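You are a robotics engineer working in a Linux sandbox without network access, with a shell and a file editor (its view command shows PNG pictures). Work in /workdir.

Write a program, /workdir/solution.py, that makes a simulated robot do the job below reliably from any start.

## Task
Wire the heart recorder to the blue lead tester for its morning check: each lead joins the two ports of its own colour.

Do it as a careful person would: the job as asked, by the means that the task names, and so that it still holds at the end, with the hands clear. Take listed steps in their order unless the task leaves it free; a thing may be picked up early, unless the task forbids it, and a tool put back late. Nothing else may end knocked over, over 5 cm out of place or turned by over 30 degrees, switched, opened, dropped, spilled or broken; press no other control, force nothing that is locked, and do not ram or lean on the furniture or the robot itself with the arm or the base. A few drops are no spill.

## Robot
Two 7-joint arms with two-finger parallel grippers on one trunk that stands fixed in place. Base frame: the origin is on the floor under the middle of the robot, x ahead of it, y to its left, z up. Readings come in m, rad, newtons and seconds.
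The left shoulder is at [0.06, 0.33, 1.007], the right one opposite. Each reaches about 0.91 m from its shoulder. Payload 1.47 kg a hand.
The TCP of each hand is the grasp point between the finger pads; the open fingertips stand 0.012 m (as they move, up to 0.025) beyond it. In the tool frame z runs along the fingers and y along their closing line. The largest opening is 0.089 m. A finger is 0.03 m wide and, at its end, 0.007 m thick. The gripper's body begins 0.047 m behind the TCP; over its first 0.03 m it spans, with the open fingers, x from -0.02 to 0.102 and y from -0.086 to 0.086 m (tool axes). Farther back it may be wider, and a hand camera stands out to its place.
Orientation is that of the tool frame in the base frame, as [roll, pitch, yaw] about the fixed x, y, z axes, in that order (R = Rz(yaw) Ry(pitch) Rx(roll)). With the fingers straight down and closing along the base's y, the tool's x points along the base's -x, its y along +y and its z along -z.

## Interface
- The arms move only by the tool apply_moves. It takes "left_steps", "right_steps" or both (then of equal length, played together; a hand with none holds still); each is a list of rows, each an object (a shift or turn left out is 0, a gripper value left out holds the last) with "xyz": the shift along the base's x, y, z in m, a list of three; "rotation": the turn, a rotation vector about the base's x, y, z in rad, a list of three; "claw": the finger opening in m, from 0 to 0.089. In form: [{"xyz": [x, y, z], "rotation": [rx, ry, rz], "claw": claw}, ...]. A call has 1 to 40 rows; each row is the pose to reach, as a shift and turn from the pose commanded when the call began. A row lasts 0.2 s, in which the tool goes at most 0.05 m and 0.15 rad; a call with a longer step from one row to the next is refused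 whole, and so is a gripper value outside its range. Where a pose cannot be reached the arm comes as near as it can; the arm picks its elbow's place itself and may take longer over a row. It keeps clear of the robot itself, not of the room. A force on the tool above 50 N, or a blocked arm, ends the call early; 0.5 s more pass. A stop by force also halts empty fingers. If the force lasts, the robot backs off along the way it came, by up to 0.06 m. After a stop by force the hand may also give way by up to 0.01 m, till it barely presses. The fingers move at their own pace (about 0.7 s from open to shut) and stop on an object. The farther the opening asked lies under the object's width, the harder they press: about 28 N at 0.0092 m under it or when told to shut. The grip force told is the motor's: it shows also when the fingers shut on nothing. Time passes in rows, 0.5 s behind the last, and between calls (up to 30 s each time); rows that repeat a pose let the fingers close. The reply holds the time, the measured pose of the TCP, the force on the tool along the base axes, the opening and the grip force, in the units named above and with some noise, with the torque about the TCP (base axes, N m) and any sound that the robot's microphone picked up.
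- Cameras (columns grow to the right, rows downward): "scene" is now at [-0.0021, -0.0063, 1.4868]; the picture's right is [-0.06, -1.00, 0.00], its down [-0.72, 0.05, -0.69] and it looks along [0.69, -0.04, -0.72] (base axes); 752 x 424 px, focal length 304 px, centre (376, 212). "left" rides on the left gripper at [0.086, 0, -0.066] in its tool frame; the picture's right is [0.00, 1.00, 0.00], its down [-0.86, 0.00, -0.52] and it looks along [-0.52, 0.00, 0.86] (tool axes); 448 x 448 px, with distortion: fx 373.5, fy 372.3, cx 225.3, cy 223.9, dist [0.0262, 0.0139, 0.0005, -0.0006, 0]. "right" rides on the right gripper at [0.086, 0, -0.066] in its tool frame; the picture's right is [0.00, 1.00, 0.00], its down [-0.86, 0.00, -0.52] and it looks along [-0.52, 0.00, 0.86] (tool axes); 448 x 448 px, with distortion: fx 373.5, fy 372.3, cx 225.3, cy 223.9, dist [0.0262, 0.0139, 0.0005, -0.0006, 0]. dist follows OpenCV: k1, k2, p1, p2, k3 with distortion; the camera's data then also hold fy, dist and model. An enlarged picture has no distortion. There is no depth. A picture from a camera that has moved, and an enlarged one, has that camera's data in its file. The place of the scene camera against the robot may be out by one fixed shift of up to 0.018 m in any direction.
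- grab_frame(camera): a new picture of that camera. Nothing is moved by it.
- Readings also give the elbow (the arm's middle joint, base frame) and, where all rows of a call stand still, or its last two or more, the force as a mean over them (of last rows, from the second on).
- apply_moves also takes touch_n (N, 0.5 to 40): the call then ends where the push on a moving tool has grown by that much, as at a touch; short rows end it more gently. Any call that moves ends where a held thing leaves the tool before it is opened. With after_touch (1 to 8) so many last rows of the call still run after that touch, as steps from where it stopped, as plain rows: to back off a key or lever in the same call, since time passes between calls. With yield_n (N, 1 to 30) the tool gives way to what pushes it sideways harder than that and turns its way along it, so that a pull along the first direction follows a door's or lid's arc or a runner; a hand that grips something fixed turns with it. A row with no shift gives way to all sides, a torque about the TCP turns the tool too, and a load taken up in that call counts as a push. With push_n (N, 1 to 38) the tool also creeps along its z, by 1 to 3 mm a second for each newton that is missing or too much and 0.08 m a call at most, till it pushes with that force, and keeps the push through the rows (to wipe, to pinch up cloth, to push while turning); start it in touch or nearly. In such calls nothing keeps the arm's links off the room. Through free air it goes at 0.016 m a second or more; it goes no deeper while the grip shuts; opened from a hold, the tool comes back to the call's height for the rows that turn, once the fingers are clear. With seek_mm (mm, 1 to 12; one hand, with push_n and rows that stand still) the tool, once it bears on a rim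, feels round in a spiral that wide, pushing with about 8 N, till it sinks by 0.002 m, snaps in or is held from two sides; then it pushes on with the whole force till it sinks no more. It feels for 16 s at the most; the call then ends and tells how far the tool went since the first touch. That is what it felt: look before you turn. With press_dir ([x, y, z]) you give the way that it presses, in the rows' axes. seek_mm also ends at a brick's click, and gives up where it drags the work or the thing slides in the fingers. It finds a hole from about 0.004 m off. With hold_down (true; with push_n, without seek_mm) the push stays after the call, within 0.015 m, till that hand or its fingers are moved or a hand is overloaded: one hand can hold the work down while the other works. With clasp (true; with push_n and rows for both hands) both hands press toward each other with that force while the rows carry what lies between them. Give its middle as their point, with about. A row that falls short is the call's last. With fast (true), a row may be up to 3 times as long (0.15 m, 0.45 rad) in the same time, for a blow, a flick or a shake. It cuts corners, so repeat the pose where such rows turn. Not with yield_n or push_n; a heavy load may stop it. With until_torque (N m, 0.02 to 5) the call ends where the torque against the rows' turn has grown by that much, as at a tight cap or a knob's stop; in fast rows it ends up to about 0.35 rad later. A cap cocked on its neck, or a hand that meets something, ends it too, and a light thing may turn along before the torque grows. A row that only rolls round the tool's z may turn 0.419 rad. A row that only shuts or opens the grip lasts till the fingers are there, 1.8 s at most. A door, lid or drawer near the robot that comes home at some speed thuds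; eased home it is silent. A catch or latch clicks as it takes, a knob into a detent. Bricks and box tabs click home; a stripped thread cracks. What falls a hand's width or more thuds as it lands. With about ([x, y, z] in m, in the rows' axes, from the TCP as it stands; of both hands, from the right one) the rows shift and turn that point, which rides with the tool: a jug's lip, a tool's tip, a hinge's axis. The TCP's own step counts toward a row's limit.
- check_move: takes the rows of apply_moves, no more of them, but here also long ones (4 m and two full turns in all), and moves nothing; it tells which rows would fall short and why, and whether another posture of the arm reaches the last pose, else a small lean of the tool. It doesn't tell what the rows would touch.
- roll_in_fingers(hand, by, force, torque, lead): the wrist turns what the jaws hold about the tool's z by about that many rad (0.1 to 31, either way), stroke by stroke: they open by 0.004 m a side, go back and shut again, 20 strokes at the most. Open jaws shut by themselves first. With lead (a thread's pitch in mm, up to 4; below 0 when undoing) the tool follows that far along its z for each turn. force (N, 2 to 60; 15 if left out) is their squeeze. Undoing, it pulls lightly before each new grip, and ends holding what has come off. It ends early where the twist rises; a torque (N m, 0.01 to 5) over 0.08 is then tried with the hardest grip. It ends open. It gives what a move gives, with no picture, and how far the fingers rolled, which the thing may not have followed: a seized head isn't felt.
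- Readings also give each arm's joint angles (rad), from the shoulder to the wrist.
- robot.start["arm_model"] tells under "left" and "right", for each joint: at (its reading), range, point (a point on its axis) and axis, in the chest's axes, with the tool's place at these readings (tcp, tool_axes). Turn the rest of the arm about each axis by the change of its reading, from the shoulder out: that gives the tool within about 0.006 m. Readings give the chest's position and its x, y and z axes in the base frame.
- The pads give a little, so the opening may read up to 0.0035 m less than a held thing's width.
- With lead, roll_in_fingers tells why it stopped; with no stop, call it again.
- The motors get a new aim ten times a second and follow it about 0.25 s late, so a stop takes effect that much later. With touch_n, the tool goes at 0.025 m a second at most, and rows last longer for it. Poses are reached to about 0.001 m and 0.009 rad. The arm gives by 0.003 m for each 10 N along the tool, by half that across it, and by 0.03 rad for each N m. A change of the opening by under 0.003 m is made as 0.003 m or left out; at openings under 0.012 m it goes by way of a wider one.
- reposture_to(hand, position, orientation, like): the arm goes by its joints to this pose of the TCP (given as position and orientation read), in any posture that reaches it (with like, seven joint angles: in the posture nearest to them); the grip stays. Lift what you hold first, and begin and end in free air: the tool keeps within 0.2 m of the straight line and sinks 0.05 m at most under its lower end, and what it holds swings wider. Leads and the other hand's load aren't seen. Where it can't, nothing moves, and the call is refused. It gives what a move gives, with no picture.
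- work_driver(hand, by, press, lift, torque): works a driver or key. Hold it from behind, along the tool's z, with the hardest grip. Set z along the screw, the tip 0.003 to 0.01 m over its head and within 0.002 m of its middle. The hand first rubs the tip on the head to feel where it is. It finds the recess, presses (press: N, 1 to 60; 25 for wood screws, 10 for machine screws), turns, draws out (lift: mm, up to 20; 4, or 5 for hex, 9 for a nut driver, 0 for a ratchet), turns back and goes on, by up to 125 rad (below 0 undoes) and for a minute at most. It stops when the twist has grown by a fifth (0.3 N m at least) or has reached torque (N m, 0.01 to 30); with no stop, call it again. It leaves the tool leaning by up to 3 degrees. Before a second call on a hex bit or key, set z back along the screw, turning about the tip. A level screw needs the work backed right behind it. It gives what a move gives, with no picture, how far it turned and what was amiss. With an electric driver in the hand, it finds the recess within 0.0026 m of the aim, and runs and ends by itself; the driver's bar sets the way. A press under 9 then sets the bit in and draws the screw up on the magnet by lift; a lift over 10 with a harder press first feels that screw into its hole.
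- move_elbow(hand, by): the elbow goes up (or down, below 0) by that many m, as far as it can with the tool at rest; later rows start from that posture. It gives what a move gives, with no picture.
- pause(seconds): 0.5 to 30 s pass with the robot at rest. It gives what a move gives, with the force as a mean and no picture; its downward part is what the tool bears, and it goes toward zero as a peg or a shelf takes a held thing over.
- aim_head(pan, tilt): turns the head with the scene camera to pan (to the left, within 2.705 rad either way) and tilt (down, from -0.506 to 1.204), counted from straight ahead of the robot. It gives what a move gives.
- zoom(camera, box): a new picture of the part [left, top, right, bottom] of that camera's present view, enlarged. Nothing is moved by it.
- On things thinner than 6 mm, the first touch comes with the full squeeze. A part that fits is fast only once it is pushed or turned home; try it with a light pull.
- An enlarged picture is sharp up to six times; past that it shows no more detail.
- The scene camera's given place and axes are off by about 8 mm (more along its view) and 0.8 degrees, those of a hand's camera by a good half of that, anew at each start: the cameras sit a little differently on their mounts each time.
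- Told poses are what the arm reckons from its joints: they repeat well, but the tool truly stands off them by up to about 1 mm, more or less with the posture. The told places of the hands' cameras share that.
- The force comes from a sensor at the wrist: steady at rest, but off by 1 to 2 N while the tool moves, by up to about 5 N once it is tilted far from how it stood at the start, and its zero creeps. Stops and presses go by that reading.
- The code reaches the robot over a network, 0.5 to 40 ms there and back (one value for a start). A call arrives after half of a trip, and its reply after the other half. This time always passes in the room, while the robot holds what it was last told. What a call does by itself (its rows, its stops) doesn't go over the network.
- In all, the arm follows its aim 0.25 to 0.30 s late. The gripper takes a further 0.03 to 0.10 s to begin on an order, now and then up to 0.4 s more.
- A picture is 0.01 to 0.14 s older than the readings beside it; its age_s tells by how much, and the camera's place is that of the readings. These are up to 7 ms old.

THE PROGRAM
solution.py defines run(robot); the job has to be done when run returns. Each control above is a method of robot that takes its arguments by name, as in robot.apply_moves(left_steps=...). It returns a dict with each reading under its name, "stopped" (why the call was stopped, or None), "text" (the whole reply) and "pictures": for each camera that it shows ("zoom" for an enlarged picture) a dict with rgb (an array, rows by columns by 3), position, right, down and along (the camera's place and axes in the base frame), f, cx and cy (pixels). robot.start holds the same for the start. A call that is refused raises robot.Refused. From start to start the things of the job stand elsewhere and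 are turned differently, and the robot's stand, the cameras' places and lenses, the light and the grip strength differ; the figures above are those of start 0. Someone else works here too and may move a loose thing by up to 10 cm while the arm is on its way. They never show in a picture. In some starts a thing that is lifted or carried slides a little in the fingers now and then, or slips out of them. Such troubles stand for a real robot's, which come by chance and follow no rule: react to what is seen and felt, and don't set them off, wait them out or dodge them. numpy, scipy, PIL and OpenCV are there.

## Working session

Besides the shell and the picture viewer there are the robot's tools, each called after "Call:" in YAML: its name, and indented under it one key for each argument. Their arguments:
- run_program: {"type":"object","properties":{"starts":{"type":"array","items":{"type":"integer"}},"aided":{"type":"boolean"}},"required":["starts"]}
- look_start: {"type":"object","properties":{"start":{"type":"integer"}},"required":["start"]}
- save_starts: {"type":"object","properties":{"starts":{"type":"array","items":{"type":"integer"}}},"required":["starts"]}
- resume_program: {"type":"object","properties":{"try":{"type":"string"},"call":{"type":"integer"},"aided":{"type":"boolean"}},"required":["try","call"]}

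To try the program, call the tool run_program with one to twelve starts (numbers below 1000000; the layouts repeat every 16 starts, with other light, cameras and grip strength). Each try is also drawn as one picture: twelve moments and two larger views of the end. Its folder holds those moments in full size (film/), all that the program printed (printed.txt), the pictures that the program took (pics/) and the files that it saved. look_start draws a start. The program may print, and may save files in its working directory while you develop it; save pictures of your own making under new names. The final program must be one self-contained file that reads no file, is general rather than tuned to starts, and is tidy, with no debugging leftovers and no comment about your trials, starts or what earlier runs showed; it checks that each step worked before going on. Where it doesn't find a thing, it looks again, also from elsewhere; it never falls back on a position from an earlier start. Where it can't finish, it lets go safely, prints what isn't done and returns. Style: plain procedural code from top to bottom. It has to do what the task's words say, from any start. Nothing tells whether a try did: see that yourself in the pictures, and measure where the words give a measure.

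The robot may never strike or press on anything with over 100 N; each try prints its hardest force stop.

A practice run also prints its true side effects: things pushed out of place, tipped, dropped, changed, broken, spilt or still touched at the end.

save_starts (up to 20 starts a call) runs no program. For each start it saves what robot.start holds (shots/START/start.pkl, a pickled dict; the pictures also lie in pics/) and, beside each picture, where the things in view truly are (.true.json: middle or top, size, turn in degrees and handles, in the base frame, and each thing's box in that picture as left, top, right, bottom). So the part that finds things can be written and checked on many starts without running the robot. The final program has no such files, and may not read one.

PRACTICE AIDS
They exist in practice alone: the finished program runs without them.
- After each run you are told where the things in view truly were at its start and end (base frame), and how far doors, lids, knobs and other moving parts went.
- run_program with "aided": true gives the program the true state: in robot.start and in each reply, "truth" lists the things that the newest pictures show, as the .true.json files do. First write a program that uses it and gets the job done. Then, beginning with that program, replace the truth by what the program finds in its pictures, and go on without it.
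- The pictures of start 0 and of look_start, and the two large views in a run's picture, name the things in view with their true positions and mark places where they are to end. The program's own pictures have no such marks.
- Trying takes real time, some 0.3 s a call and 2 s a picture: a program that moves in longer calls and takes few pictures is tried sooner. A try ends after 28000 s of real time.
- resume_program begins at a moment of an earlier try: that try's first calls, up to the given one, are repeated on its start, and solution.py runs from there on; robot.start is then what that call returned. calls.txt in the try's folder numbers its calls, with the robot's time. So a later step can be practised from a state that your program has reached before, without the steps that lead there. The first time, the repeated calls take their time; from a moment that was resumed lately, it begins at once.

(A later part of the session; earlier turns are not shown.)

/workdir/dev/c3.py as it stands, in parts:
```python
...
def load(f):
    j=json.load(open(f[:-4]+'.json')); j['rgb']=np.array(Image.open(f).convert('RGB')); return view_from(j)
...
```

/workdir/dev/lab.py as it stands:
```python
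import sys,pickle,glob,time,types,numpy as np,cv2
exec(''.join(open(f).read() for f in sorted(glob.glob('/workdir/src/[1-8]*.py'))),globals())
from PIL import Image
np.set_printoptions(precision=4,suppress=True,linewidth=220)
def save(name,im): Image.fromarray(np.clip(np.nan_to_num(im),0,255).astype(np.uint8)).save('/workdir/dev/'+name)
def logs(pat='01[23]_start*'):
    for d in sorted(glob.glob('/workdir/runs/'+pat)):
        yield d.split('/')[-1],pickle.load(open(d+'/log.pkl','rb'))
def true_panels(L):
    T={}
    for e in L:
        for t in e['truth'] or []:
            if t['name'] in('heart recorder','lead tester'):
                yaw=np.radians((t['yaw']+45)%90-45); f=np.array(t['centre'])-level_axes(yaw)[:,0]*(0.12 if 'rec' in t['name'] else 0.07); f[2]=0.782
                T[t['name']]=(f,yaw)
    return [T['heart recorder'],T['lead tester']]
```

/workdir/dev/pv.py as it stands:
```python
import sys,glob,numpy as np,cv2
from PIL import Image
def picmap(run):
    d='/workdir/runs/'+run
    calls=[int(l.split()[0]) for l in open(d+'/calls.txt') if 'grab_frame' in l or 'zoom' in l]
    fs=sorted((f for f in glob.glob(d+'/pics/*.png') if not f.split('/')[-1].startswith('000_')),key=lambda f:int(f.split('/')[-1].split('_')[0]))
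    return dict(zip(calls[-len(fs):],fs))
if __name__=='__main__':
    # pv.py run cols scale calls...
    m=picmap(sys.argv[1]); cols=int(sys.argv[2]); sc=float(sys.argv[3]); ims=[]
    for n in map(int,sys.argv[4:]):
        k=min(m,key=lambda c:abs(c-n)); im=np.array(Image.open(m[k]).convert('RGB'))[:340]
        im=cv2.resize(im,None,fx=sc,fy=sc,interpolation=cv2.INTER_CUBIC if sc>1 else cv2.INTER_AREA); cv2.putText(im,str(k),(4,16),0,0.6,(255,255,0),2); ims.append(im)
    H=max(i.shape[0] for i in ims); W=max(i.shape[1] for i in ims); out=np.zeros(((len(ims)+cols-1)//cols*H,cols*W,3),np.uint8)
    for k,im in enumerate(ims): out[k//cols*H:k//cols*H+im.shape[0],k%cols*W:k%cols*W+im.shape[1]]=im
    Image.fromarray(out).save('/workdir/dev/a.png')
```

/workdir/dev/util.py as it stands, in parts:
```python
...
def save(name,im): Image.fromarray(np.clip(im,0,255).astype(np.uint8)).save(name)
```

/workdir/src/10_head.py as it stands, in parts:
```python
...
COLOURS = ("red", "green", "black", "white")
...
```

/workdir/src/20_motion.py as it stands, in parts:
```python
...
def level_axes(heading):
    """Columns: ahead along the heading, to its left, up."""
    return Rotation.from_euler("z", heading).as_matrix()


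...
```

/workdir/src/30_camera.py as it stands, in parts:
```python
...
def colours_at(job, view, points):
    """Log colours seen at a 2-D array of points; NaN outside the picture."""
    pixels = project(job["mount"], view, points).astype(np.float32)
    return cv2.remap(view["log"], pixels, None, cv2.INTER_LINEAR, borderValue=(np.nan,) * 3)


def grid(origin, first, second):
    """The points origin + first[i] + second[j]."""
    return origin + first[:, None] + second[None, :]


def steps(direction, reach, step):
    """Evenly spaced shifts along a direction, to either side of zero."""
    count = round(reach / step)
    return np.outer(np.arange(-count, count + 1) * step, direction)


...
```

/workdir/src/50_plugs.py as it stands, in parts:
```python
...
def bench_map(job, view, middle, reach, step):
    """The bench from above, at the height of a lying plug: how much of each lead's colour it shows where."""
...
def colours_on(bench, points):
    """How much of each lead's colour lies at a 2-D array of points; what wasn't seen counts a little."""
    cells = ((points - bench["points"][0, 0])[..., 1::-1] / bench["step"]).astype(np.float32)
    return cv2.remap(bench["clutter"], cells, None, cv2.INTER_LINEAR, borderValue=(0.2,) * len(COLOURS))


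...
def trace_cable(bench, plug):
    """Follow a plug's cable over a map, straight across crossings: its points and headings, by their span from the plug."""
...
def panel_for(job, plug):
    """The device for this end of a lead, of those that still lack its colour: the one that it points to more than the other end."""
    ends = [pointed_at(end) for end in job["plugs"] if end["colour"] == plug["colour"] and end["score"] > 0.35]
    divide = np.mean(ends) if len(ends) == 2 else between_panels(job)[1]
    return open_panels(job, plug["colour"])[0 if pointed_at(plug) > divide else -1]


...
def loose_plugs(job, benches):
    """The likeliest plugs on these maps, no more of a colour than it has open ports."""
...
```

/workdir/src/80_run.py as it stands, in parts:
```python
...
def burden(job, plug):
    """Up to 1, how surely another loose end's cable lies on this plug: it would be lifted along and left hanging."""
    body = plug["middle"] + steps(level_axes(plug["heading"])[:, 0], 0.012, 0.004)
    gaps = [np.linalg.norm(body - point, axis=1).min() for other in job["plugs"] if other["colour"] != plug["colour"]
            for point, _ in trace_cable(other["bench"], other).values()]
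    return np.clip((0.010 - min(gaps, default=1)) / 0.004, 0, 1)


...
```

```bash
cd /workdir; python3 dev/pv.py 038_start60 4 0.9 492 495 498 514 517 605 607 610 613 700 704 707 1255 1259 1331 1335 1360 1362 1364 1425 1505 1507 1509 1500
```

```text
(no output)
```

View /workdir/dev/a.png

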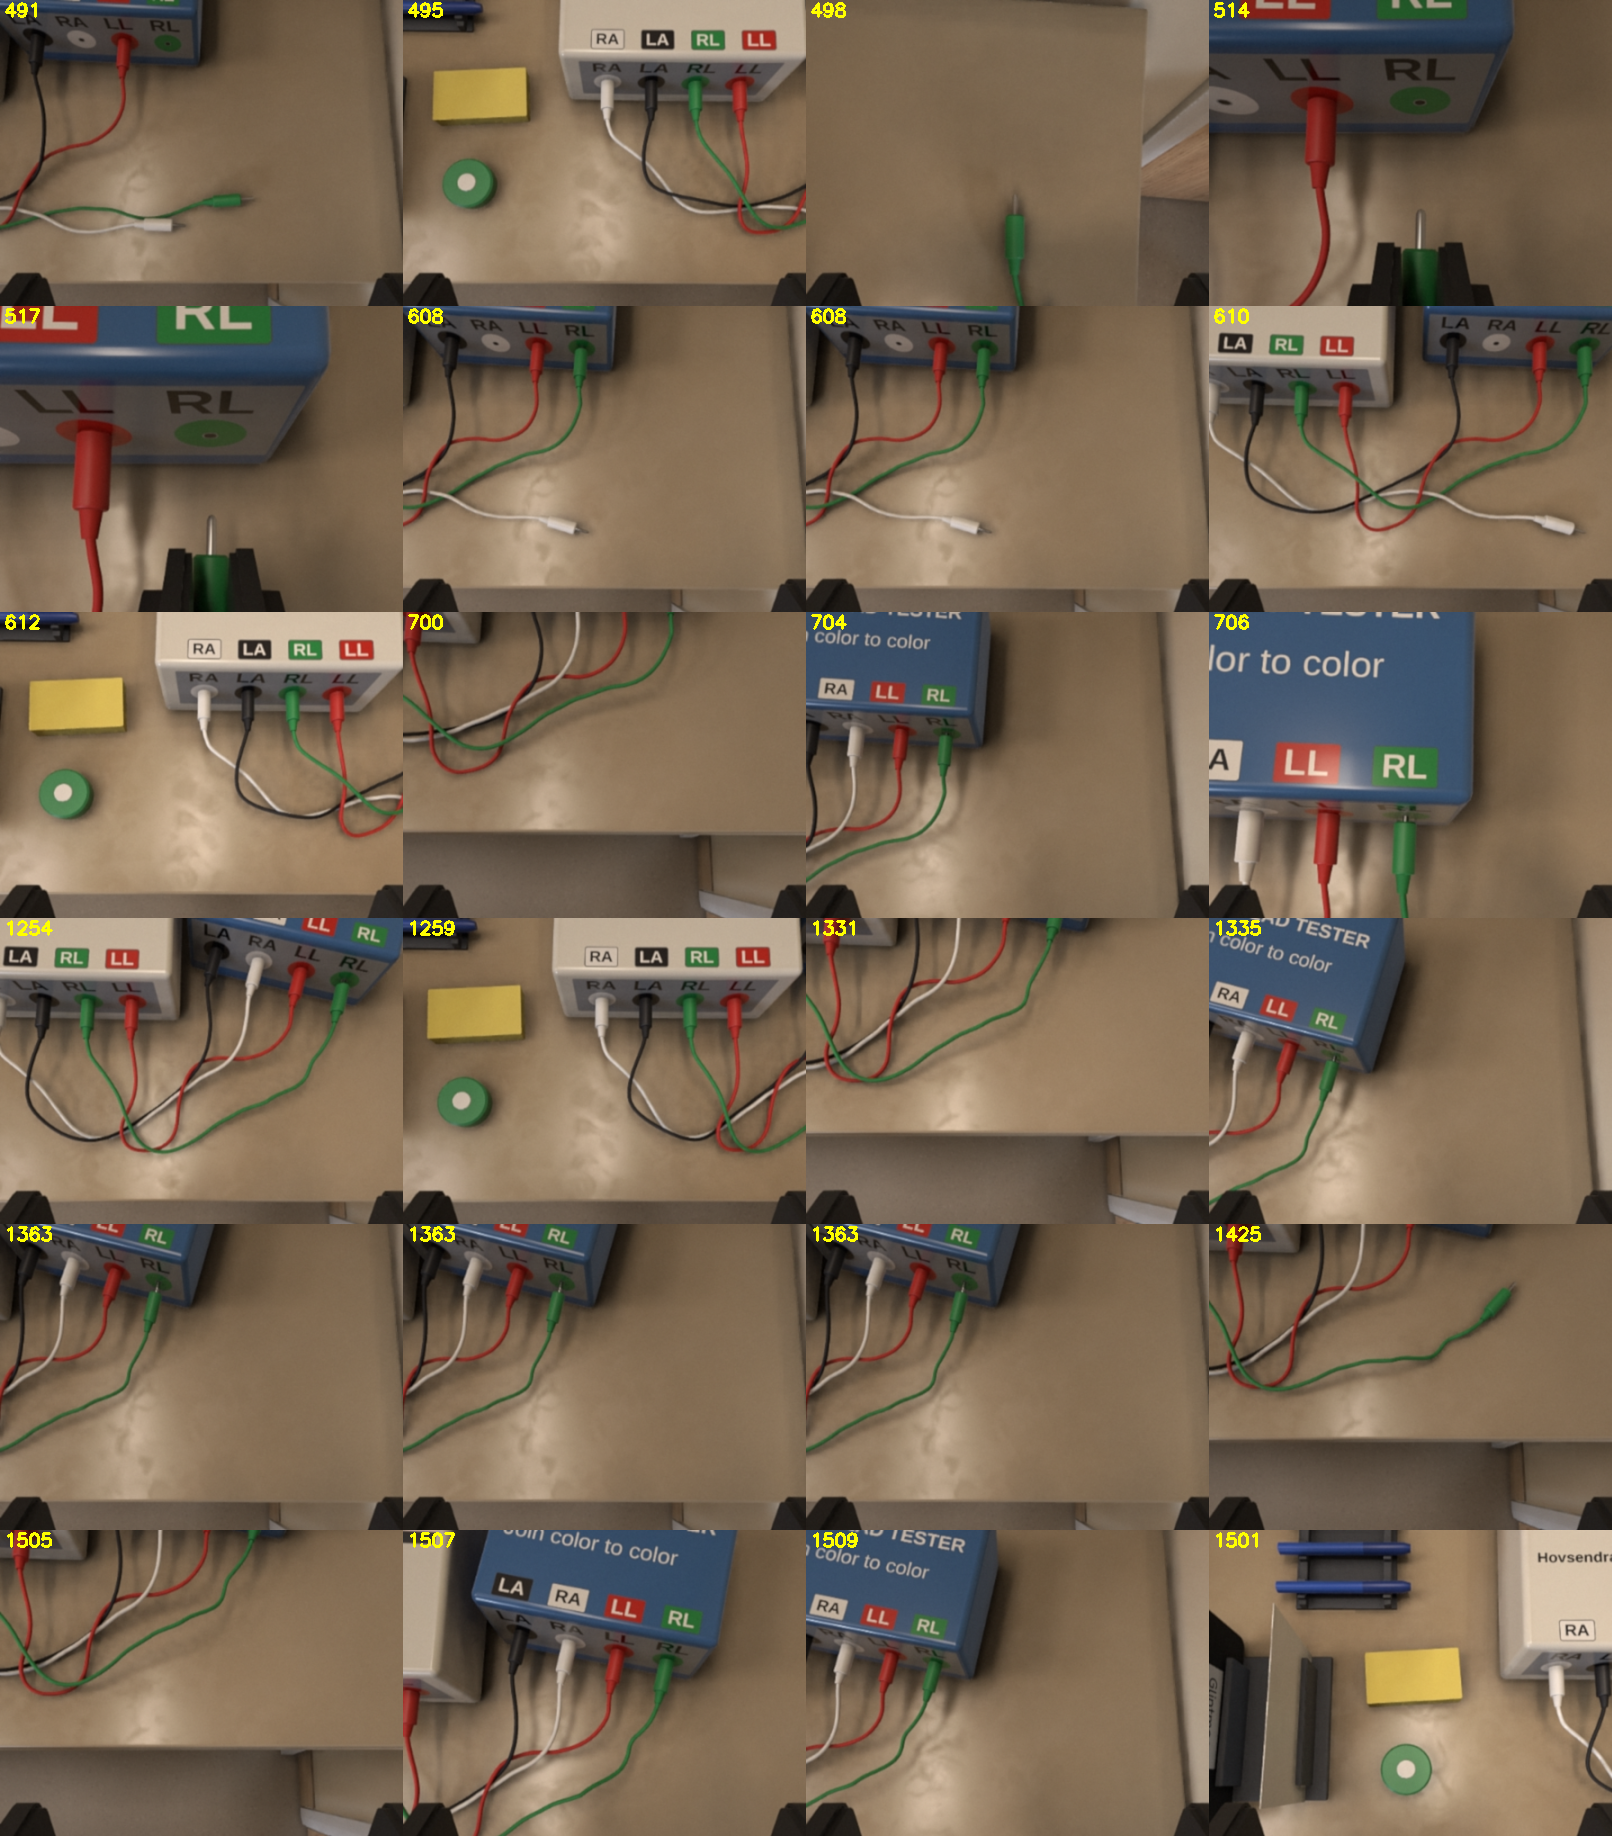

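```bash
cd /workdir; python3 dev/pv.py 038_start84 3 1.2 359 361 363 366 379 384 421 671 694 699 736 476; for r in runs/03[4-8]_*; do python3 dev/sum.py $(basename $r) 2>/dev/null | grep -c "NOSNAP" | tr '\n' ' '; done; echo; grep -l "TRACK moved" runs/03[4-8]*/log.txt
```

```text
0 0 0 0 0 0 0 0 0 0 0 0 0 0 0 0 0 0 0 1 0 0 0 
runs/035_start55/log.txt
runs/038_start51/log.txt
runs/038_start60/log.txt
runs/038_start63/log.txt
```

View /workdir/dev/a.png

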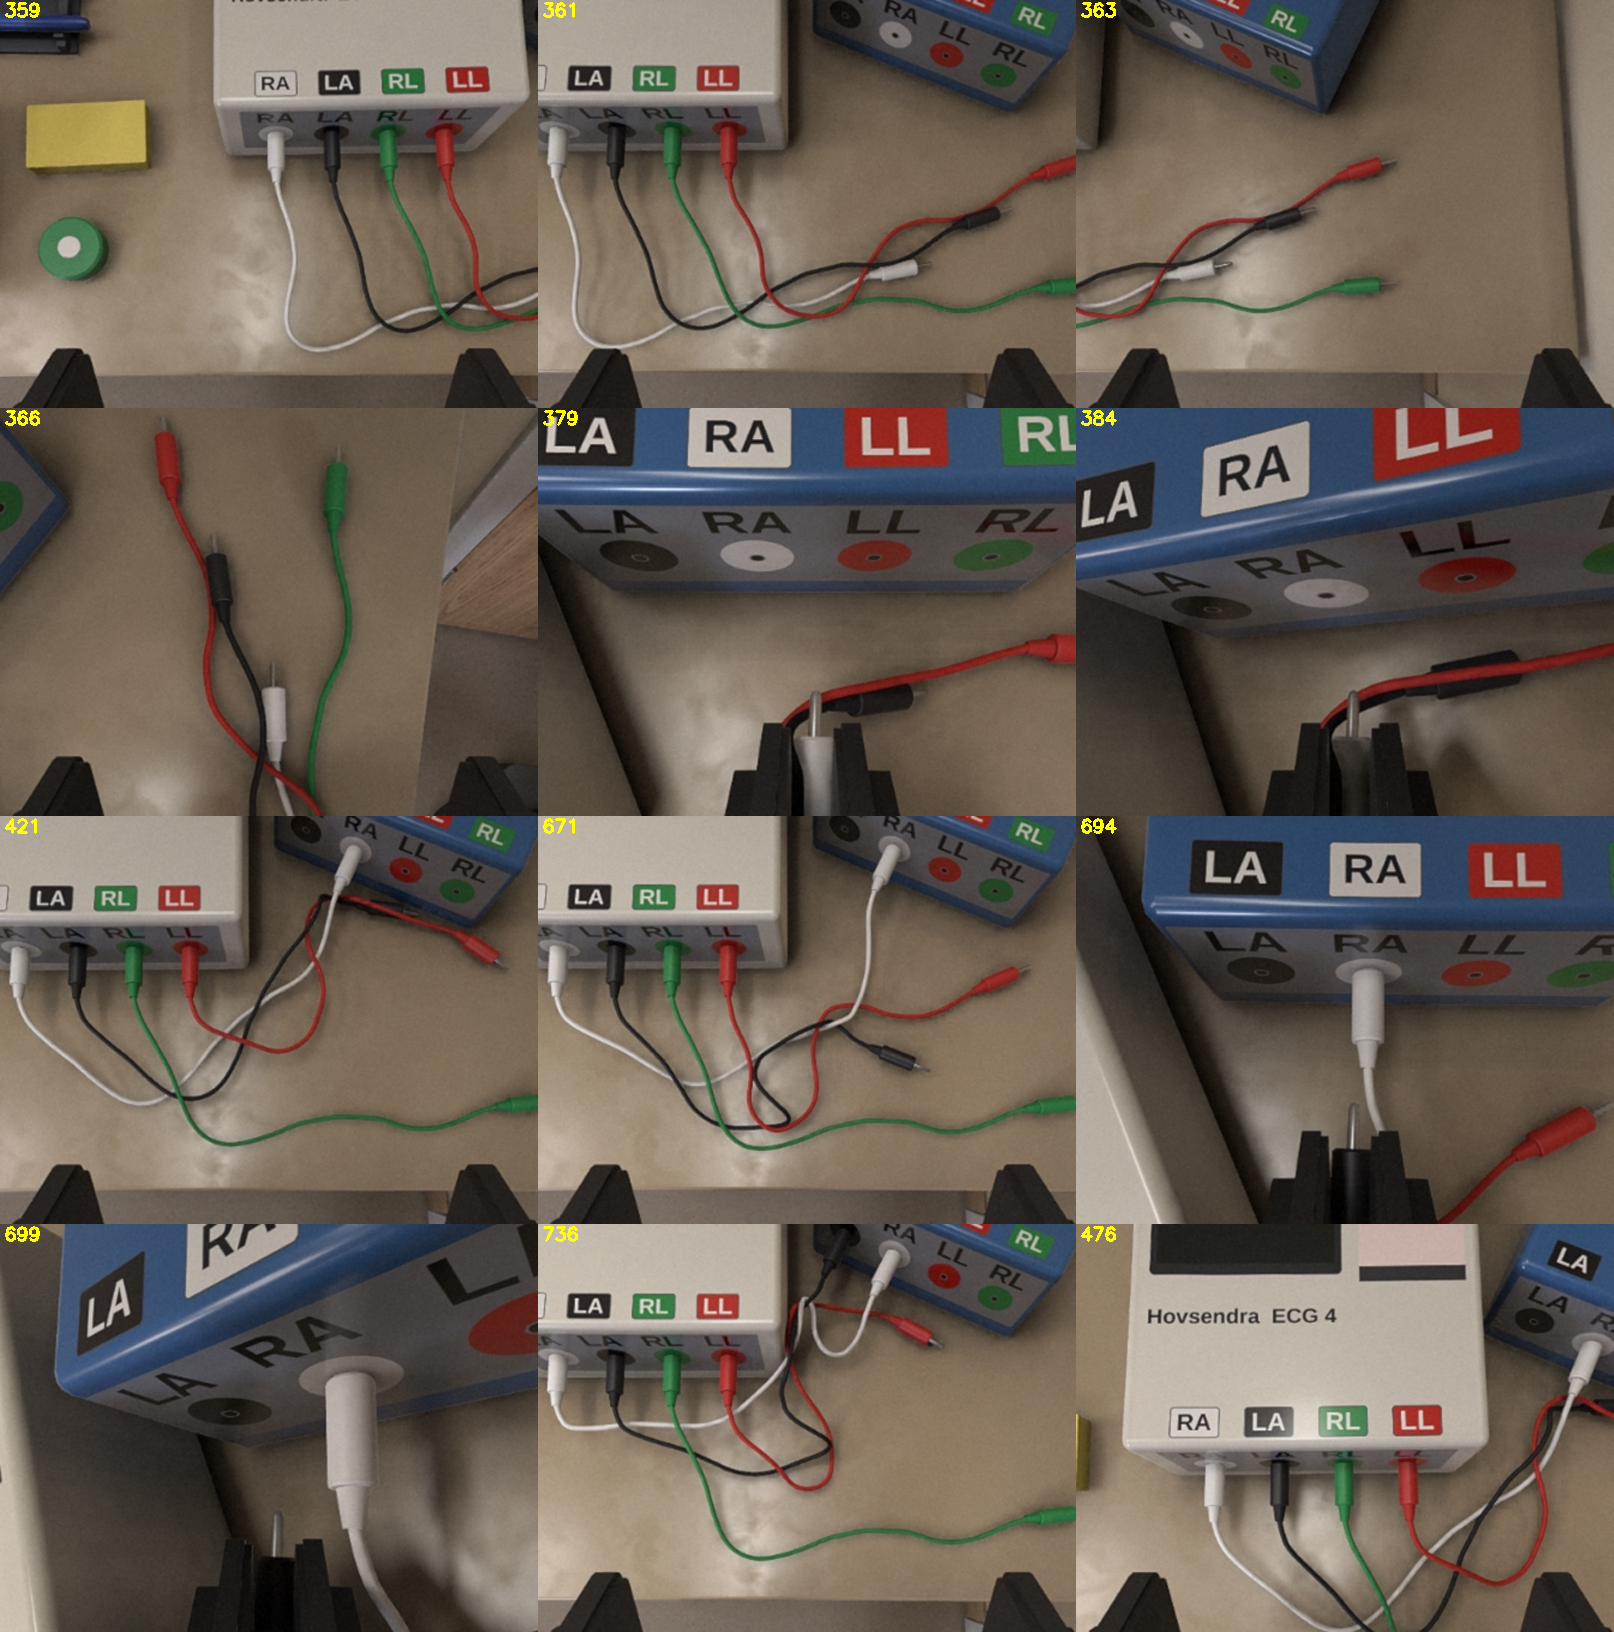

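```bash
cd /workdir; cat > dev/g1.py <<'E'
import re,glob,ast,numpy as np
for f in sorted(glob.glob('runs/03[4-68]_*/log.txt')):
    L=open(f).read().split('\n'); out=[]
    i=0
    while i<len(L):
        if '> plug_in' in L[i]:
            j=i
            while j<len(L) and '< plug_in' not in L[j]: j+=1
            B=L[i:j]; nm=[re.search(r'name:(\w+)',l).group(1) for l in B if 'refit_panel' in l]
            col=[re.search(r'colour:(\w+)',l).group(1) for l in L[:i] if '> look_closely' in l][-1]
            k=[n for n,l in enumerate(B) if '< find_hole' in l]
            if nm and k and 'None' not in B[k[0]]:
                face=float(B[k[0]].split()[-1])*1000; off=0; y0=None; tw=0; snap=None; fmax=0
                for l in B[k[0]-1:]:
                    l=l.strip()
                    if l.startswith('regrip'): off+=-1000*float(l.split('[')[1].split(',')[0])
                    if l.startswith('press') or l.startswith('twist'):
                        p=ast.literal_eval(re.search(r'-> (\[.*?\])',l).group(1))
                        if y0 is None: y0=p[1]
                        tw+=l.startswith('twist')
                        last=(p[0]+off-face,p[1]-y0)
                out.append('%s%s %.0f/%+.0f/%d'%(nm[0][0].upper(),col[0],last[0],last[1],tw))
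            i=j
        i+=1
    print(f[5:16],' | '.join(out))
E
python3 dev/g1.py
```

```text
034_start33 Tb 14/+1/4 | Tw 13/+0/4 | Tr 14/-0/4 | Tg 20/-4/3 | Rr 13/+0/4 | Rg 14/-0/4 | Rb 13/+0/1 | Rw 14/+0/2
034_start34 Rr 14/+0/3 | Rg 15/+0/4 | Rb 13/+0/1 | Rw 14/+0/4 | Tb 14/+0/3 | Tw 14/-0/4 | Tr 14/-0/1 | Tg 17/-3/3
034_start36 Rg 14/+0/2 | Rw 15/-0/3 | Rb 14/+0/4 | Tr 14/+0/1 | Tw 19/-4/6 | Tg 16/-1/2
034_start39 
035_start40 Tb 14/+0/5 | Tr 14/-0/3 | Tw 13/+0/1 | Tg 18/-3/6 | Rr 13/+0/3 | Rg 13/-0/3 | Rb 13/+0/4 | Rw 13/+0/4
035_start41 Tb 13/+0/2 | Tw 13/-0/2 | Tg 14/-0/3 | Rr 13/+0/2 | Rg 15/-0/4 | Rb 17/+0/3 | Rw 13/+0/3 | Tr 14/+0/4
035_start42 Tw 13/+0/1 | Tb 15/+0/4 | Tr 13/+0/3 | Tg 14/-0/3 | Rg 13/+0/5 | Rr 14/-0/3 | Rb 15/+0/3 | Rw 14/-0/3
035_start43 Tb 14/+0/3 | Tw 13/+0/3 | Tr 14/+0/4 | Tg 14/-1/4 | Rg 14/+0/3 | Rr 14/+0/4 | Rb 14/-0/4 | Rw 13/+0/4
035_start52 
035_start55 Tr 15/+0/4 | Tg 24/-7/7 | Tw 15/+0/4 | Tb 18/+3/2 | Rr 14/-0/5 | Rg 15/+0/1 | Rb 16/+0/5 | Rw 15/-0/5
036_start44 Rr 14/+0/4 | Rb 16/+0/6 | Rg 15/+0/6 | Rw 15/-1/4 | Tb 15/+1/3 | Tw 14/+0/4 | Tg 14/-0/3 | Tr 14/-0/3
036_start45 Tb 13/-0/1 | Tw 13/+1/3 | Tr 13/+0/2 | Tg 14/-1/4 | Rg 14/+0/3 | Rr 12/-0/3 | Rb 13/+0/2 | Rw 14/+1/4
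036_start46 Tb 14/+0/3 | Tr 13/-1/4 | Tg 14/-1/3 | Tw 14/-0/2 | Rg 14/-1/3 | Rr 13/-0/2 | Rb 14/+0/1 | Rw 14/+1/3
036_start47 Tb 15/+0/4 | Tw 13/+0/5 | Tr 14/+0/3 | Tg 14/+0/3 | Rg 14/-0/2 | Rr 16/-3/8 | Rw 14/+0/4
036_start57 Tb 13/+0/4 | Tw 15/-0/4 | Tg 15/-1/3 | Tr 15/-1/5 | Rr 14/+0/5 | Rg 16/+0/4 | Rb 14/+1/4 | Rw 14/-0/4
036_start68 Rr 13/+0/5 | Rg 14/-0/5 | Rb 13/+0/4 | Rw 14/+0/3 | Tb 17/+1/3 | Tw 15/+0/4 | Tr 13/-1/2 | Tg 14/-1/3
038_start51 Tw 14/+0/5 | Tr 16/+0/5 | Tb 22/+5/6 | Tg 14/-2/1 | Rr 15/+0/3 | Rb 16/-1/4 | Rg 16/+0/7 | Rw 14/-0/1
038_start54 Tb 14/-1/3 | Tg 15/-2/3 | Tr 15/-1/4 | Tw 14/-1/3 | Rg 14/-0/3 | Rb 13/-1/5 | Rr 13/-1/3 | Rw 13/+0/2
038_start60 Rr 13/+0/3 | Rg 14/+0/2 | Rw 13/-0/1 | Rb 15/+1/4 | Tb 14/-0/3 | Tr 14/-1/3 | Tg 42/-21/11 | Tw 14/-1/3 | Tg 23/-7/7
038_start63 Tb 14/-0/3 | Tw 14/-0/4 | Tr 13/-0/2 | Tg 21/-6/6 | Rg 14/-0/4 | Rr 13/-0/2 | Rb 15/-0/4 | Rw 15/-1/4
038_start73 Rr 13/-0/3 | Rg 15/-0/4 | Rb 13/-1/4 | Rw 14/-0/4 | Tb 13/+0/3 | Tw 14/+0/3 | Tr 13/-0/3 | Tg 14/-1/1
038_start84 Rr 13/-0/2 | Rb 14/+0/3 | Rg 14/-0/4 | Rw 15/-0/5 | Tw 19/+0/5 | Tb 18/+1/5 | Tg 15/-2/1
```

```bash
cd /workdir; cat > dev/g2.py <<'E'
import re,sys
for spec in sys.argv[1:]:
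    run,col=spec.split(':')
    L=open('runs/%s/log.txt'%run).read().split('\n')
    for i,l in enumerate(L):
        if '> plug_in' in l:
            j=i
            while '< plug_in' not in L[j]: j+=1
            B=L[i:j]; c=[re.search(r'colour:(\w+)',l).group(1) for l in L[:i] if '> look_closely' in l][-1]
            if c==col and any('name:tester' in b for b in B):
                print('==',run,col)
                for b in B:
                    b=b.strip()
                    if b.startswith(('press 1','press 8','press 9','press 7','press 6','twist','regrip')): print('  ',b[:210])
E
python3 dev/g2.py 034_start33:green 034_start36:white 035_start55:green 038_start51:black 038_start63:green 038_start84:white 038_start60:green | tail -n +1 | grep -v "^   regrip" | head -75
```

```text
== 034_start33 green
   press 11.5 lim 6.2 -> [7.1, -0.4, 1.3] 5.2:-3.1,0.4,-1.4 7.1:-3.3,0.6,-1.4
   press 11.5 lim 12.0 -> [7.1, -1.4, -7.3] 1.1:-3.5,0.9,0.6 1.8:-6.4,0.7,0.8 2.2:-8.5,0.2,0.5 3.3:-10.5,0.6,0.2 3.4:-9.4,0.5,-1.2 4.5:-10.2,-0.3,-1.2 5.8:-10.4,-0.5,-0.2 5.9:-10.3,-0.3,-1.0 7.1:-11.1,-0.4,0.1
   twist -> [10.5, -2.5, -6.9] [-6.9, -0.8, -1.9] 0.0123 False
   twist -> [13.2, -3.2, -6.8] [-6.7, -0.8, -1.6] 0.0123 True
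   twist -> [14.6, -4.4, -6.7] [-9.8, -0.9, 0.2] 0.0123 True
== 034_start36 white
   press 11.5 lim 6.6 -> [7.6, -0.8, 1.7] 4.4:-5.7,-0.5,-1.0 5.2:-7.5,-0.5,-0.6 7.6:-6.1,0.6,-2.1
   press 11.5 lim 13.2 -> [3.1, -1.0, -7.9] 2.3:-3.8,0.9,0.4 2.6:-7.4,-1.0,0.8 3.1:-9.8,-0.7,0.3 3.0:-10.3,-0.3,-0.7 3.0:-10.3,0.5,-1.2 3.1:-12.4,-0.4,-0.4
   twist -> [5.7, -2.3, -8.1] [-10.9, -2.2, 0.8] 0.0125 False
   twist -> [7.0, -2.8, -8.1] [-10.5, -0.2, -1.0] 0.0125 False
   twist -> [8.9, -3.0, -8.1] [-11.7, -1.2, 0.3] 0.0125 False
   twist -> [10.0, -3.5, -8.2] [-8.7, 0.1, -0.6] 0.0125 False
   twist -> [12.2, -3.5, -8.2] [-9.9, -0.1, -0.8] 0.0125 True
   twist -> [13.6, -4.0, -8.5] [-9.1, -0.0, -0.7] 0.0125 True
== 035_start55 green
   press 11.5 lim 6.7 -> [7.5, 0.3, 1.0] 4.5:-5.6,0.2,0.1 6.5:-5.5,0.7,-0.8 7.5:-5.5,0.5,-2.0
   press 11.5 lim 12.0 -> [2.8, 0.3, -8.1] 1.2:-5.7,-0.7,1.5 1.9:-7.5,-0.1,0.1 2.8:-11.0,0.4,1.1
   twist -> [4.6, -0.7, -8.0] [-7.5, -1.1, -1.3] 0.0125 False
   twist -> [7.7, -2.2, -7.7] [-8.2, -1.5, -1.2] 0.0125 False
   twist -> [10.4, -3.5, -7.9] [-8.3, -2.1, -1.1] 0.0125 False
   twist -> [13.4, -5.2, -8.0] [-8.4, -2.0, -0.8] 0.0125 False
   press 8.5 lim 22.1 -> [11.4, -5.5, -6.1] 11.2:-3.8,0.5,0.1 11.3:-7.5,0.1,0.6 11.4:-9.8,0.2,1.4
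   twist -> [13.0, -5.9, -5.9] [-6.9, -0.5, -0.9] 0.0125 False
   twist -> [14.6, -6.6, -6.5] [-7.3, -0.7, -0.6] 0.0125 True
   twist -> [15.9, -7.0, -6.6] [-9.6, -0.8, 0.1] 0.0125 True
== 038_start51 black
   press 11.5 lim 5.4 -> [6.8, -0.2, 0.5] 3.6:-5.4,-0.1,-0.9 5.1:-5.8,0.3,-1.1 6.8:-5.8,0.6,-1.4
   press 11.5 lim 12.2 -> [5.7, 1.6, -8.1] 1.3:-3.8,0.1,0.5 1.5:-7.3,0.2,0.5 2.1:-10.2,0.2,0.3 4.0:-9.0,0.4,-0.4 4.0:-10.4,-0.2,-0.8 5.1:-9.9,0.5,-1.1 5.7:-11.1,0.7,0.3
   twist -> [8.3, 2.5, -8.0] [-6.8, 2.4, -2.5] 0.0124 False
   twist -> [9.9, 3.1, -7.9] [-9.2, 2.0, -1.5] 0.0124 False
   twist -> [12.3, 4.2, -8.2] [-10.5, 1.0, 0.7] 0.0124 False
   press 8.5 lim 19.8 -> [9.0, 4.2, -7.2] 9.0:-4.7,0.8,0.8 9.0:-7.8,0.6,-0.7
   twist -> [10.2, 4.4, -7.0] [-7.7, 0.6, -1.0] 0.0124 False
   twist -> [11.8, 5.2, -7.4] [-8.3, 0.4, 0.3] 0.0124 True
   twist -> [13.1, 5.3, -7.1] [-7.5, 0.3, -0.9] 0.0124 True
== 038_start63 green
   press 11.5 lim 4.6 -> [6.4, 0.2, 1.1] 2.9:-5.9,0.7,-1.1 3.3:-7.6,0.7,-0.6 6.4:-5.7,0.7,-0.8
   press 11.5 lim 11.5 -> [1.5, -0.1, -8.1] 0.5:-4.2,-0.6,0.0 0.8:-7.7,0.1,0.0 1.4:-10.7,0.0,0.1 1.5:-11.5,-0.0,0.3
   twist -> [4.4, -1.4, -7.9] [-9.4, -0.5, -0.9] 0.0124 False
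   twist -> [6.7, -2.7, -8.0] [-8.3, -1.0, -2.0] 0.0124 False
   twist -> [9.5, -4.0, -8.3] [-8.1, -1.9, -1.0] 0.0124 False
   twist -> [12.0, -4.7, -8.4] [-9.0, -1.3, -1.2] 0.0124 False
   press 8.5 lim 19.9 -> [9.2, -5.0, -8.3] 9.0:-4.0,-1.3,0.4 9.2:-7.9,0.2,0.5
   twist -> [10.7, -5.1, -8.8] [-7.1, -0.6, -0.9] 0.0124 True
   twist -> [12.5, -6.1, -8.9] [-9.2, -0.6, 0.2] 0.0124 True
== 038_start84 white
   press 11.5 lim 6.5 -> [8.6, 0.5, 1.2] 4.7:-5.3,0.1,0.3 5.3:-6.8,-0.0,-0.3 5.7:-8.7,-0.1,-0.5 8.6:-6.4,1.2,-1.5
   press 11.5 lim 14.0 -> [4.0, 0.4, -6.9] 3.1:-2.2,-0.2,-0.0 3.2:-5.7,-1.0,0.0 3.6:-8.8,-0.9,0.0 4.0:-10.8,0.1,-0.3
   twist -> [5.8, 0.1, -6.9] [-9.6, 0.8, -1.0] 0.0118 False
   twist -> [7.5, 0.7, -7.3] [-9.4, 0.4, 0.2] 0.0118 False
   twist -> [10.1, 0.9, -7.3] [-8.9, 1.4, -1.0] 0.0118 False
   twist -> [12.0, 1.3, -7.4] [-9.4, 1.2, -1.0] 0.0118 True
   twist -> [13.1, 1.2, -7.4] [-9.5, 0.3, 0.3] 0.0118 True
== 038_start60 green
   press 11.5 lim 6.0 -> [7.8, -0.2, 1.1] 4.2:-6.2,-0.1,-0.6 4.6:-8.4,-0.2,0.3 7.8:-6.0,0.7,-1.8
   press 11.5 lim 11.9 -> [5.9, -2.6, -7.5] 1.0:-4.3,-0.4,0.7 1.0:-7.4,-0.0,1.3 1.5:-10.2,-0.4,0.1 2.7:-9.7,0.0,-0.7 4.4:-9.0,-1.0,-1.3 5.9:-9.7,-0.5,-1.1 5.9:-11.2,-1.0,-0.3
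   twist -> [9.0, -5.1, -7.8] [-6.5, -1.6, -1.9] 0.0124 False
   twist -> [11.6, -6.7, -8.0] [-9.1, -1.9, -0.8] 0.0124 False
   twist -> [13.9, -8.5, -8.3] [-9.7, -2.3, -0.5] 0.0124 False
   press 8.5 lim 21.9 -> [11.1, -9.2, -7.3] 11.0:-3.9,-1.1,-0.1 11.1:-7.5,-1.3,0.2 11.1:-9.4,-0.5,0.7
   twist -> [12.2, -9.3, -7.8] [-8.7, -0.1, -0.3] 0.0124 False
   twist -> [12.9, -9.9, -7.6] [-8.8, -0.7, 0.0] 0.0124 False
   twist -> [14.0, -10.7, -7.8] [-8.6, -0.4, -0.4] 0.0124 False
   twist -> [15.7, -11.1, -7.5] [-9.1, -1.4, -0.2] 0.0124 False
   twist -> [16.3, -11.1, -7.9] [-9.5, -0.3, 0.6] 0.0124 False
   twist -> [17.4, -11.4, -7.8] [-9.4, -0.6, 1.0] 0.0124 False
   twist -> [18.3, -11.7, -7.6] [-8.7, -0.1, 0.1] 0.0124 False
   press 13.5 lim 27.1 -> [25.8, -17.4, -6.8] 16.1:-4.5,0.9,0.6 16.2:-8.1,0.7,0.9 16.2:-11.4,0.1,0.3 17.2:-11.1,0.1,-0.5 18.2:-10.9,-0.5,-0.7 20.5:-10.3,-0.9,-0.5 21.7:-11.5,-1.3,-1.0 23.4:-11.0,-1.2,-1.1 23.7:-10
   twist -> [30.7, -21.2, -5.5] [-8.0, -2.4, -2.2] 0.0132 False
== 038_start60 green
   press 11.5 lim 7.1 -> [8.4, -0.4, 0.9] 5.1:-5.8,-1.3,-0.3 5.8:-7.2,0.3,-1.3 8.4:-5.6,0.2,-1.7
   press 11.5 lim 12.1 -> [2.1, -0.7, -9.1] 1.2:-3.4,1.2,-0.0 1.5:-6.7,0.5,-0.0 2.1:-10.8,-0.5,1.2
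   twist -> [5.1, -2.3, -8.9] [-7.5, 0.1, -0.9] 0.012 False
   twist -> [6.9, -3.2, -8.7] [-8.7, -1.4, -0.6] 0.012 False
```

```bash
cd /workdir; cat dev/f2.py; echo ------; cat dev/f6.py; echo -----; cat dev/ed.py; cat dev/rb.py 2>/dev/null | head -60; ls runs/038_start84/pics | head -5
```

```text
from lab import *
from c3 import load
from pv import picmap
import re
START=pickle.load(open('/workdir/shots/0/start.pkl','rb'))
def goes(run):
    """replay state at each look_closely"""
    d='/workdir/runs/'+run; job=pickle.load(open(d+'/job.pkl','rb')); m=picmap(run); L=open(d+'/log.txt').read().split('\n')
    st=[l for l in L if l.startswith('  state')][1]; P=re.findall(r'middle:(\[[^\]]*\]), heading:([-\d.]+)',st)
    for p,(mi,h) in zip(job['panels'],P): p['middle']=np.array(eval(mi)); p['heading']=float(h); p['plugged']={}
    job.update(robot=types.SimpleNamespace(start=START),reply=START,tried=[],goes=[],device=None,hang=0.023,plugs=[])
    col=None; pan=None; surv=[]
    for i,l in enumerate(L):
        if l.startswith('> survey') and not L[i-1].startswith('= loose'): surv=[]
        if re.match(r'  pic \d+',l): surv.append(int(l.split()[-1]))
        r=re.search(r'= refit_panel .*middle:(\[[^\]]*\]), heading:([-\d.]+), name:(\w+)',l)
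        if r: pan=[p for p in job['panels'] if p['name']==r[3]][0]; pan['middle']=np.array(eval(r[1])); pan['heading']=float(r[2])
        if '< plug_in True' in l: pan['plugged'][col]=True
        r=re.search(r'NOT IN PORT (\w+) (\w+)',l)
        if r: [p for p in job['panels'] if p['name']==r[1]][0]['plugged'].pop(r[2],None)
        r=re.search(r'< look_closely \{colour:(\w+), middle:(\[[^\]]*\]), heading:([-\d.]+)',l)
        if r:
            col=r[1]; j=i
            while 'look_closely' not in L[j-1] : j-=1
            ks=[int(x.split()[-1]) for x in L[j:i] if 'pic' in x]
            yield job,ks[-1],m,list(surv),{'colour':r[1],'middle':np.array(eval(r[2])),'heading':float(r[3]),'radius':PLUG_RADIUS,'span':0,'score':0.7}
def show(g): return 'NONE' if g is None else '%s%s lean%.0f h%.0f span%.0f open%.0f c%.1f/%.1f %s'%('cable' if g['radius']<0.003 else 'plug',' sq'*int(g['square']),np.degrees(g['lean']),np.degrees(g['heading']),1000*g['span'],1000*g['opening'],g['clutter'],g['cost'],'back'*int(g['backwards']))
if __name__=='__main__':
  for run in sys.argv[1].split(','):
    for job,k,m,surv,plug in goes(run):
        if len(sys.argv)>2 and k not in map(int,sys.argv[2:]): continue
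        t=time.time(); plug['bench']=bench_map(job,load(m[k]),plug['middle'],(0.09,0.09),0.001)
        sq=best_grasp(job,square_grasps(job,plug))
        if sq and sq['cost']<6: continue
        B=[bench_map(job,w,w['position']+[0.08,0,0],(0.16,0.24),0.0015) for w in (load(m[s]) for s in surv)]
        gs=all_grasps(job,plug)+cable_grasps(job,[plug['bench']]+B,plug)
        print(run,k,plug['colour'],plug['middle'][:2].round(3),round(np.degrees(plug['heading'])),'| new',show(best_grasp(job,gs)),'| old',show(best_grasp(job,[g for g in gs if g['lean']!=STEEP_LEAN and not(g['radius']>0.003 and g['lean']!=LEAN)])),'%.1fs'%(time.time()-t),flush=True)
------
from f2 import *
for run in sys.argv[1].split(','):
    for job,k,m,surv,plug in goes(run):
        if len(sys.argv)>2 and k not in map(int,sys.argv[2:]): continue
        if k not in m: break
        t=time.time(); plug['bench']=bench_map(job,load(m[k]),plug['middle'],(0.09,0.09),0.001)
        B=[bench_map(job,w,w['position']+[0.08,0,0],(0.16,0.24),0.0015) for w in (load(m[s]) for s in surv)]
        job['plugs']=loose_plugs(job,B)
        gs=all_grasps(job,plug)+cable_grasps(job,[plug['bench']]+B,plug); g=best_grasp(job,gs)
        print(run,k,plug['colour'],plug['middle'][:2].round(3),round(np.degrees(plug['heading'])),'|',show(g),g and g['pinch'][:2].round(3),'%.1fs'%(time.time()-t),flush=True)
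        print('   ',[(s['middle'][:2].round(3).tolist(),round(s['span'],3)) for b in [plug['bench']]+B for s in stretches_behind(job,b,plug)])
        if g:
            lay_down.__globals__.update(carry=lambda job,p,h:print('      lay',p[:2].round(3),round(np.degrees(h))),put_down=lambda job:None); draw_along(job,plug,g) if g['span']>0.092 else lay_down(job,B,plug,g)
-----
def edit(p,*pairs):
    p='/workdir/'+p; s=open(p).read()
    for a,b in pairs:
        assert s.count(a)==1,(p,a,s.count(a))
        s=s.replace(a,b)
    open(p,'w').write(s)
def between(p,a,b,new):
    p='/workdir/'+p; s=open(p).read(); i=s.index(a); j=s.index(b,i) if b else len(s); open(p,'w').write(s[:i]+new+s[j:])
# offline robot: min-norm apply_moves, nearest-posture reposture; random grasp + haul; records wall room and lowest point
from lab import *
import lab
START=pickle.load(open('/workdir/shots/3/start.pkl','rb'))
G=haul.__globals__
job={'reply':dict(START),'right bound':-0.40,'bench':0.74,'snapped':False}
S={'room':1,'low':9,'calls':0}
def note(j,floor=0):
    p,T,e,r=arm_places(job,j); p[2]=max(p[2],floor); S['room']=min(S['room'],r,wrist_room(job,p,T)); S['low']=min(S['low'],(p+HP@T.T)[:,2].min()-0.74)
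HP=hand_points(0.03)
def put(j):
    p,T,_,_=arm_places(job,j); S['calls']+=1
    return dict(START,**{'right_position':p,'right_orientation':Rotation.from_matrix(T).as_euler('xyz'),'right_joint angles':j,'right_force':np.zeros(3),'stopped':None,'text':''})
def fol(j,p,T,n,rec):
    for rem in list(range(n,0,-1))+[1,1]:
        e=pose_error(job,j,p,T); J=np.array([e-pose_error(job,j+c,p,T) for c in 1e-4*np.eye(7)]).T/1e-4
        j=j+J.T@np.linalg.solve(J@J.T+1e-6*np.eye(6),e)/rem
        if rec: note(j)
    return j
class Rb:
    start=START
    class Refused(Exception): pass
    def apply_moves(s,right_steps,**k):
        r=right_steps[-1]; p,T=tool_pose(job)
        return put(fol(joint_angles(job),p+r['xyz'],Rotation.from_rotvec(r['rotation']).as_matrix()@T,10,True))
    def reposture_to(s,hand,position,orientation,like):
        j=fol(np.array(like),np.array(position),Rotation.from_euler('xyz',orientation).as_matrix(),2,False); a=joint_angles(job)
        for t in np.linspace(0,1,9): note(a+t*(j-a),min(tool_pose(job)[0][2],position[2])-0.05)
        return put(j)
job['robot']=Rb()
000_left.json
000_left.png
000_right.json
000_right.png
000_scene.json
```

```bash
cd /workdir; cat dev/lab.py; grep -n "def load" -A8 dev/c3.py; cat > dev/g3.py <<'E'
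from lab import *
from c3 import load
from pv import picmap
import re,copy
START=pickle.load(open('/workdir/shots/0/start.pkl','rb'))
def decisions(run):
    """state at each next_plug: job, call, survey pictures, chosen colour"""
    d='/workdir/runs/'+run; job=pickle.load(open(d+'/job.pkl','rb')); m=picmap(run); L=open(d+'/log.txt').read().split('\n')
    st=[l for l in L if l.startswith('  state')][1]; P=re.findall(r'middle:(\[[^\]]*\]), heading:([-\d.]+)',st)
    for p,(mi,h) in zip(job['panels'],P): p['middle']=np.array(eval(mi)); p['heading']=float(h); p['plugged']={}
    job.update(robot=types.SimpleNamespace(start=START),reply=START,tried=[],goes=[],device=None,hang=0.023,plugs=[])
    col=None; pan=None; surv=[]
    for i,l in enumerate(L):
        if l.startswith('> survey') and not L[i-1].startswith('= loose'): surv=[]
        if re.match(r'  pic \d+',l): surv.append(int(l.split()[-1]))
        r=re.search(r'= refit_panel .*middle:(\[[^\]]*\]), heading:([-\d.]+), name:(\w+)',l)
        if r: pan=[p for p in job['panels'] if p['name']==r[3]][0]; pan['middle']=np.array(eval(r[1])); pan['heading']=float(r[2])
        if '< plug_in True' in l: pan['plugged'][col]=True; job['device']=pan
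        r=re.search(r'= next_plug \[\{colour:(\w+), middle:(\[[^\]]*\])',l)
        if r: col=r[1]; yield job,list(surv),m,col,np.array(eval(r[2]))
        if l.startswith('END'): yield job,list(surv),m,None,None
def maps(job,m,surv): return [bench_map(job,w,w['position']+[0.08,0,0],(0.16,0.24),0.0015) for w in (load(m[s]) for s in surv)]
E
```

```text
import sys,pickle,glob,time,types,numpy as np,cv2
exec(''.join(open(f).read() for f in sorted(glob.glob('/workdir/src/[1-8]*.py'))),globals())
from PIL import Image
np.set_printoptions(precision=4,suppress=True,linewidth=220)
def save(name,im): Image.fromarray(np.clip(np.nan_to_num(im),0,255).astype(np.uint8)).save('/workdir/dev/'+name)
def logs(pat='01[23]_start*'):
    for d in sorted(glob.glob('/workdir/runs/'+pat)):
        yield d.split('/')[-1],pickle.load(open(d+'/log.pkl','rb'))
def true_panels(L):
    T={}
    for e in L:
        for t in e['truth'] or []:
            if t['name'] in('heart recorder','lead tester'):
                yaw=np.radians((t['yaw']+45)%90-45); f=np.array(t['centre'])-level_axes(yaw)[:,0]*(0.12 if 'rec' in t['name'] else 0.07); f[2]=0.782
                T[t['name']]=(f,yaw)
    return [T['heart recorder'],T['lead tester']]
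4:def load(f):
5-    j=json.load(open(f[:-4]+'.json')); j['rgb']=np.array(Image.open(f).convert('RGB')); return view_from(j)
6-def plug_score(job,views,panel,colour):
7-    ahead,left,_=level_axes(panel['heading']).T
8-    outline=[(side*PLUG_RADIUS*left-back*ahead,side*left) for side in(-1,1) for back in(0.012,0.017,0.022,0.027)]
9-    centres=grid(port_place(panel,colour),steps(ahead,0.002,0.002),steps(left,0.004,0.001))
10-    return max(outline_scores(job,view,centres,outline,0.002)[...,COLOURS.index(colour)].max() for view in views)
11-def find_edge(job,views):
12-    middle=np.mean([p['middle'] for p in job['panels']],axis=0)*[1,1,0]+[-0.2,0,job['bench']]
```

```bash
cd /workdir; cat > dev/g4.py <<'E'
from g3 import *
def covers(job,plug):
    line={span:(plug['middle']-span*level_axes(plug['heading'])[:,0],plug['heading']) for span in np.arange(-0.01,0.024,0.005)}
    line.update(trace_cable(plug['bench'],plug))
    out=[]
    for span,(p,h) in line.items():
        if span>0.12: break
        a,b,_=level_axes(h).T
        c=colours_on(plug['bench'],grid(p,steps(a,0.002,0.001),steps(b,0.001,0.001))).min(1).max(0)
        out.append((span,p,c))
    return out
tiles=[]
for run in sys.argv[1:]:
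    for job,surv,m,col,mid in decisions(run):
        if col is None or (run.endswith('60') and surv[0]>640) or (run.endswith('84') and surv[0]>740): continue
        B=maps(job,m,surv); job['plugs']=loose_plugs(job,B)
        for plug in job['plugs']:
            pan=panel_for(job,plug)
            if job['device'] is not None and pan is not job['device'] and len(job['device']['plugged'])<4: continue
            oth=np.array([c!=plug['colour'] and c not in pan['plugged'] for c in COLOURS])
            if not oth.any(): continue
            cv=covers(job,plug); v=np.array([(c*oth).max() for s,p,c in cv]); k=v.argmax()
            v9=max(x for x,(s,p,c) in zip(v,cv) if s<0.09)
            old=burden(job,plug)
            print(run[4:],surv[-1],plug['colour'],'*'*int(np.linalg.norm(plug['middle']-mid)<0.01),'max %.2f span %.0f %s traced %.0f old %.1f'%(v[k],cv[k][0]*1000,COLOURS[(cv[k][2]*oth).argmax()],cv[-1][0]*1000,old),flush=True)
            view=plug['bench']['view']; a,b,_=level_axes(plug['heading']).T
            pts=grid(plug['middle']-0.045*a,steps(b,0.04,0.0005),steps(a,0.075,0.0005))
            im=np.clip(np.nan_to_num(np.exp(colours_at(job,view,pts))-6)*1.3,0,255).astype(np.uint8).copy()
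            for x,(s,p,c) in zip(v,cv):
                q=p-pts[0,0]; cv2.circle(im,(int(q@a/0.0005),int(q@b/0.0005)),1 if x<0.25 else 7,(255,255,0),1)
            cv2.putText(im,'%s %d %s %.2f o%.1f'%(run[9:],surv[-1],plug['colour'],v[k],old),(2,12),0,0.45,(0,255,255),1)
            tiles.append((v[k],im))
pickle.dump(tiles,open('/tmp/tiles_%s.pkl'%sys.argv[1],'wb'))
E
cd dev; (python3 g4.py 038_start84 038_start63 038_start73 > o1.txt 2>&1 &  python3 g4.py 038_start60 038_start51 038_start54 > o2.txt 2>&1; wait); cat o1.txt o2.txt | wc -l; cat o1.txt o2.txt | grep -o "max [0-9.]*" | sort | uniq -c | tr '\n' ';'; tail -3 o1.txt
python3 - <<'E'
import pickle,glob,numpy as np
from PIL import Image
T=sum((pickle.load(open(f,'rb')) for f in glob.glob('/tmp/tiles_*.pkl')),[]); T.sort(key=lambda t:-t[0]); T=[t[1] for t in T[:54]]
H,W=T[0].shape[:2]; out=np.zeros((9*H,6*W,3),np.uint8)
for k,t in enumerate(T): out[k//6*H:k//6*H+H,k%6*W:k%6*W+W]=t
Image.fromarray(out).save('/workdir/dev/a.png')
E
```

```text
234
     54 max ;     27 max 0.00;     15 max 0.01;     15 max 0.02;     11 max 0.03;     18 max 0.04;     12 max 0.05;      5 max 0.06;      3 max 0.07;      3 max 0.08;      3 max 0.09;      5 max 0.10;      2 max 0.11;      1 max 0.12;      3 max 0.13;      1 max 0.14;      1 max 0.17;      2 max 0.19;      8 max 0.20;      1 max 0.21;      2 max 0.22;      2 max 0.24;      1 max 0.27;      2 max 0.35;      1 max 0.37;      1 max 0.48;      1 max 0.50;      2 max 0.53;      1 max 0.59;      1 max 0.60;      1 max 0.63;      1 max 0.64;      1 max 0.75;      1 max 0.77;      1 max 0.78;      1 max 0.80;      1 max 0.82;      1 max 0.83;      1 max 0.84;      1 max 0.86;      3 max 0.88;      1 max 0.89;      3 max 0.90;      1 max 0.91;      1 max 0.92;      1 max 0.94;      3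 max 0.95;      1 max 0.97;      1 max 0.99;      5 max 1.00;start73 417 red  max -0.00 span -10 red traced 115 old 0.0
start73 478 green  max 0.95 span 85 red traced 115 old 0.0
start73 478 red * max -0.00 span -10 red traced 115 old 0.0
```

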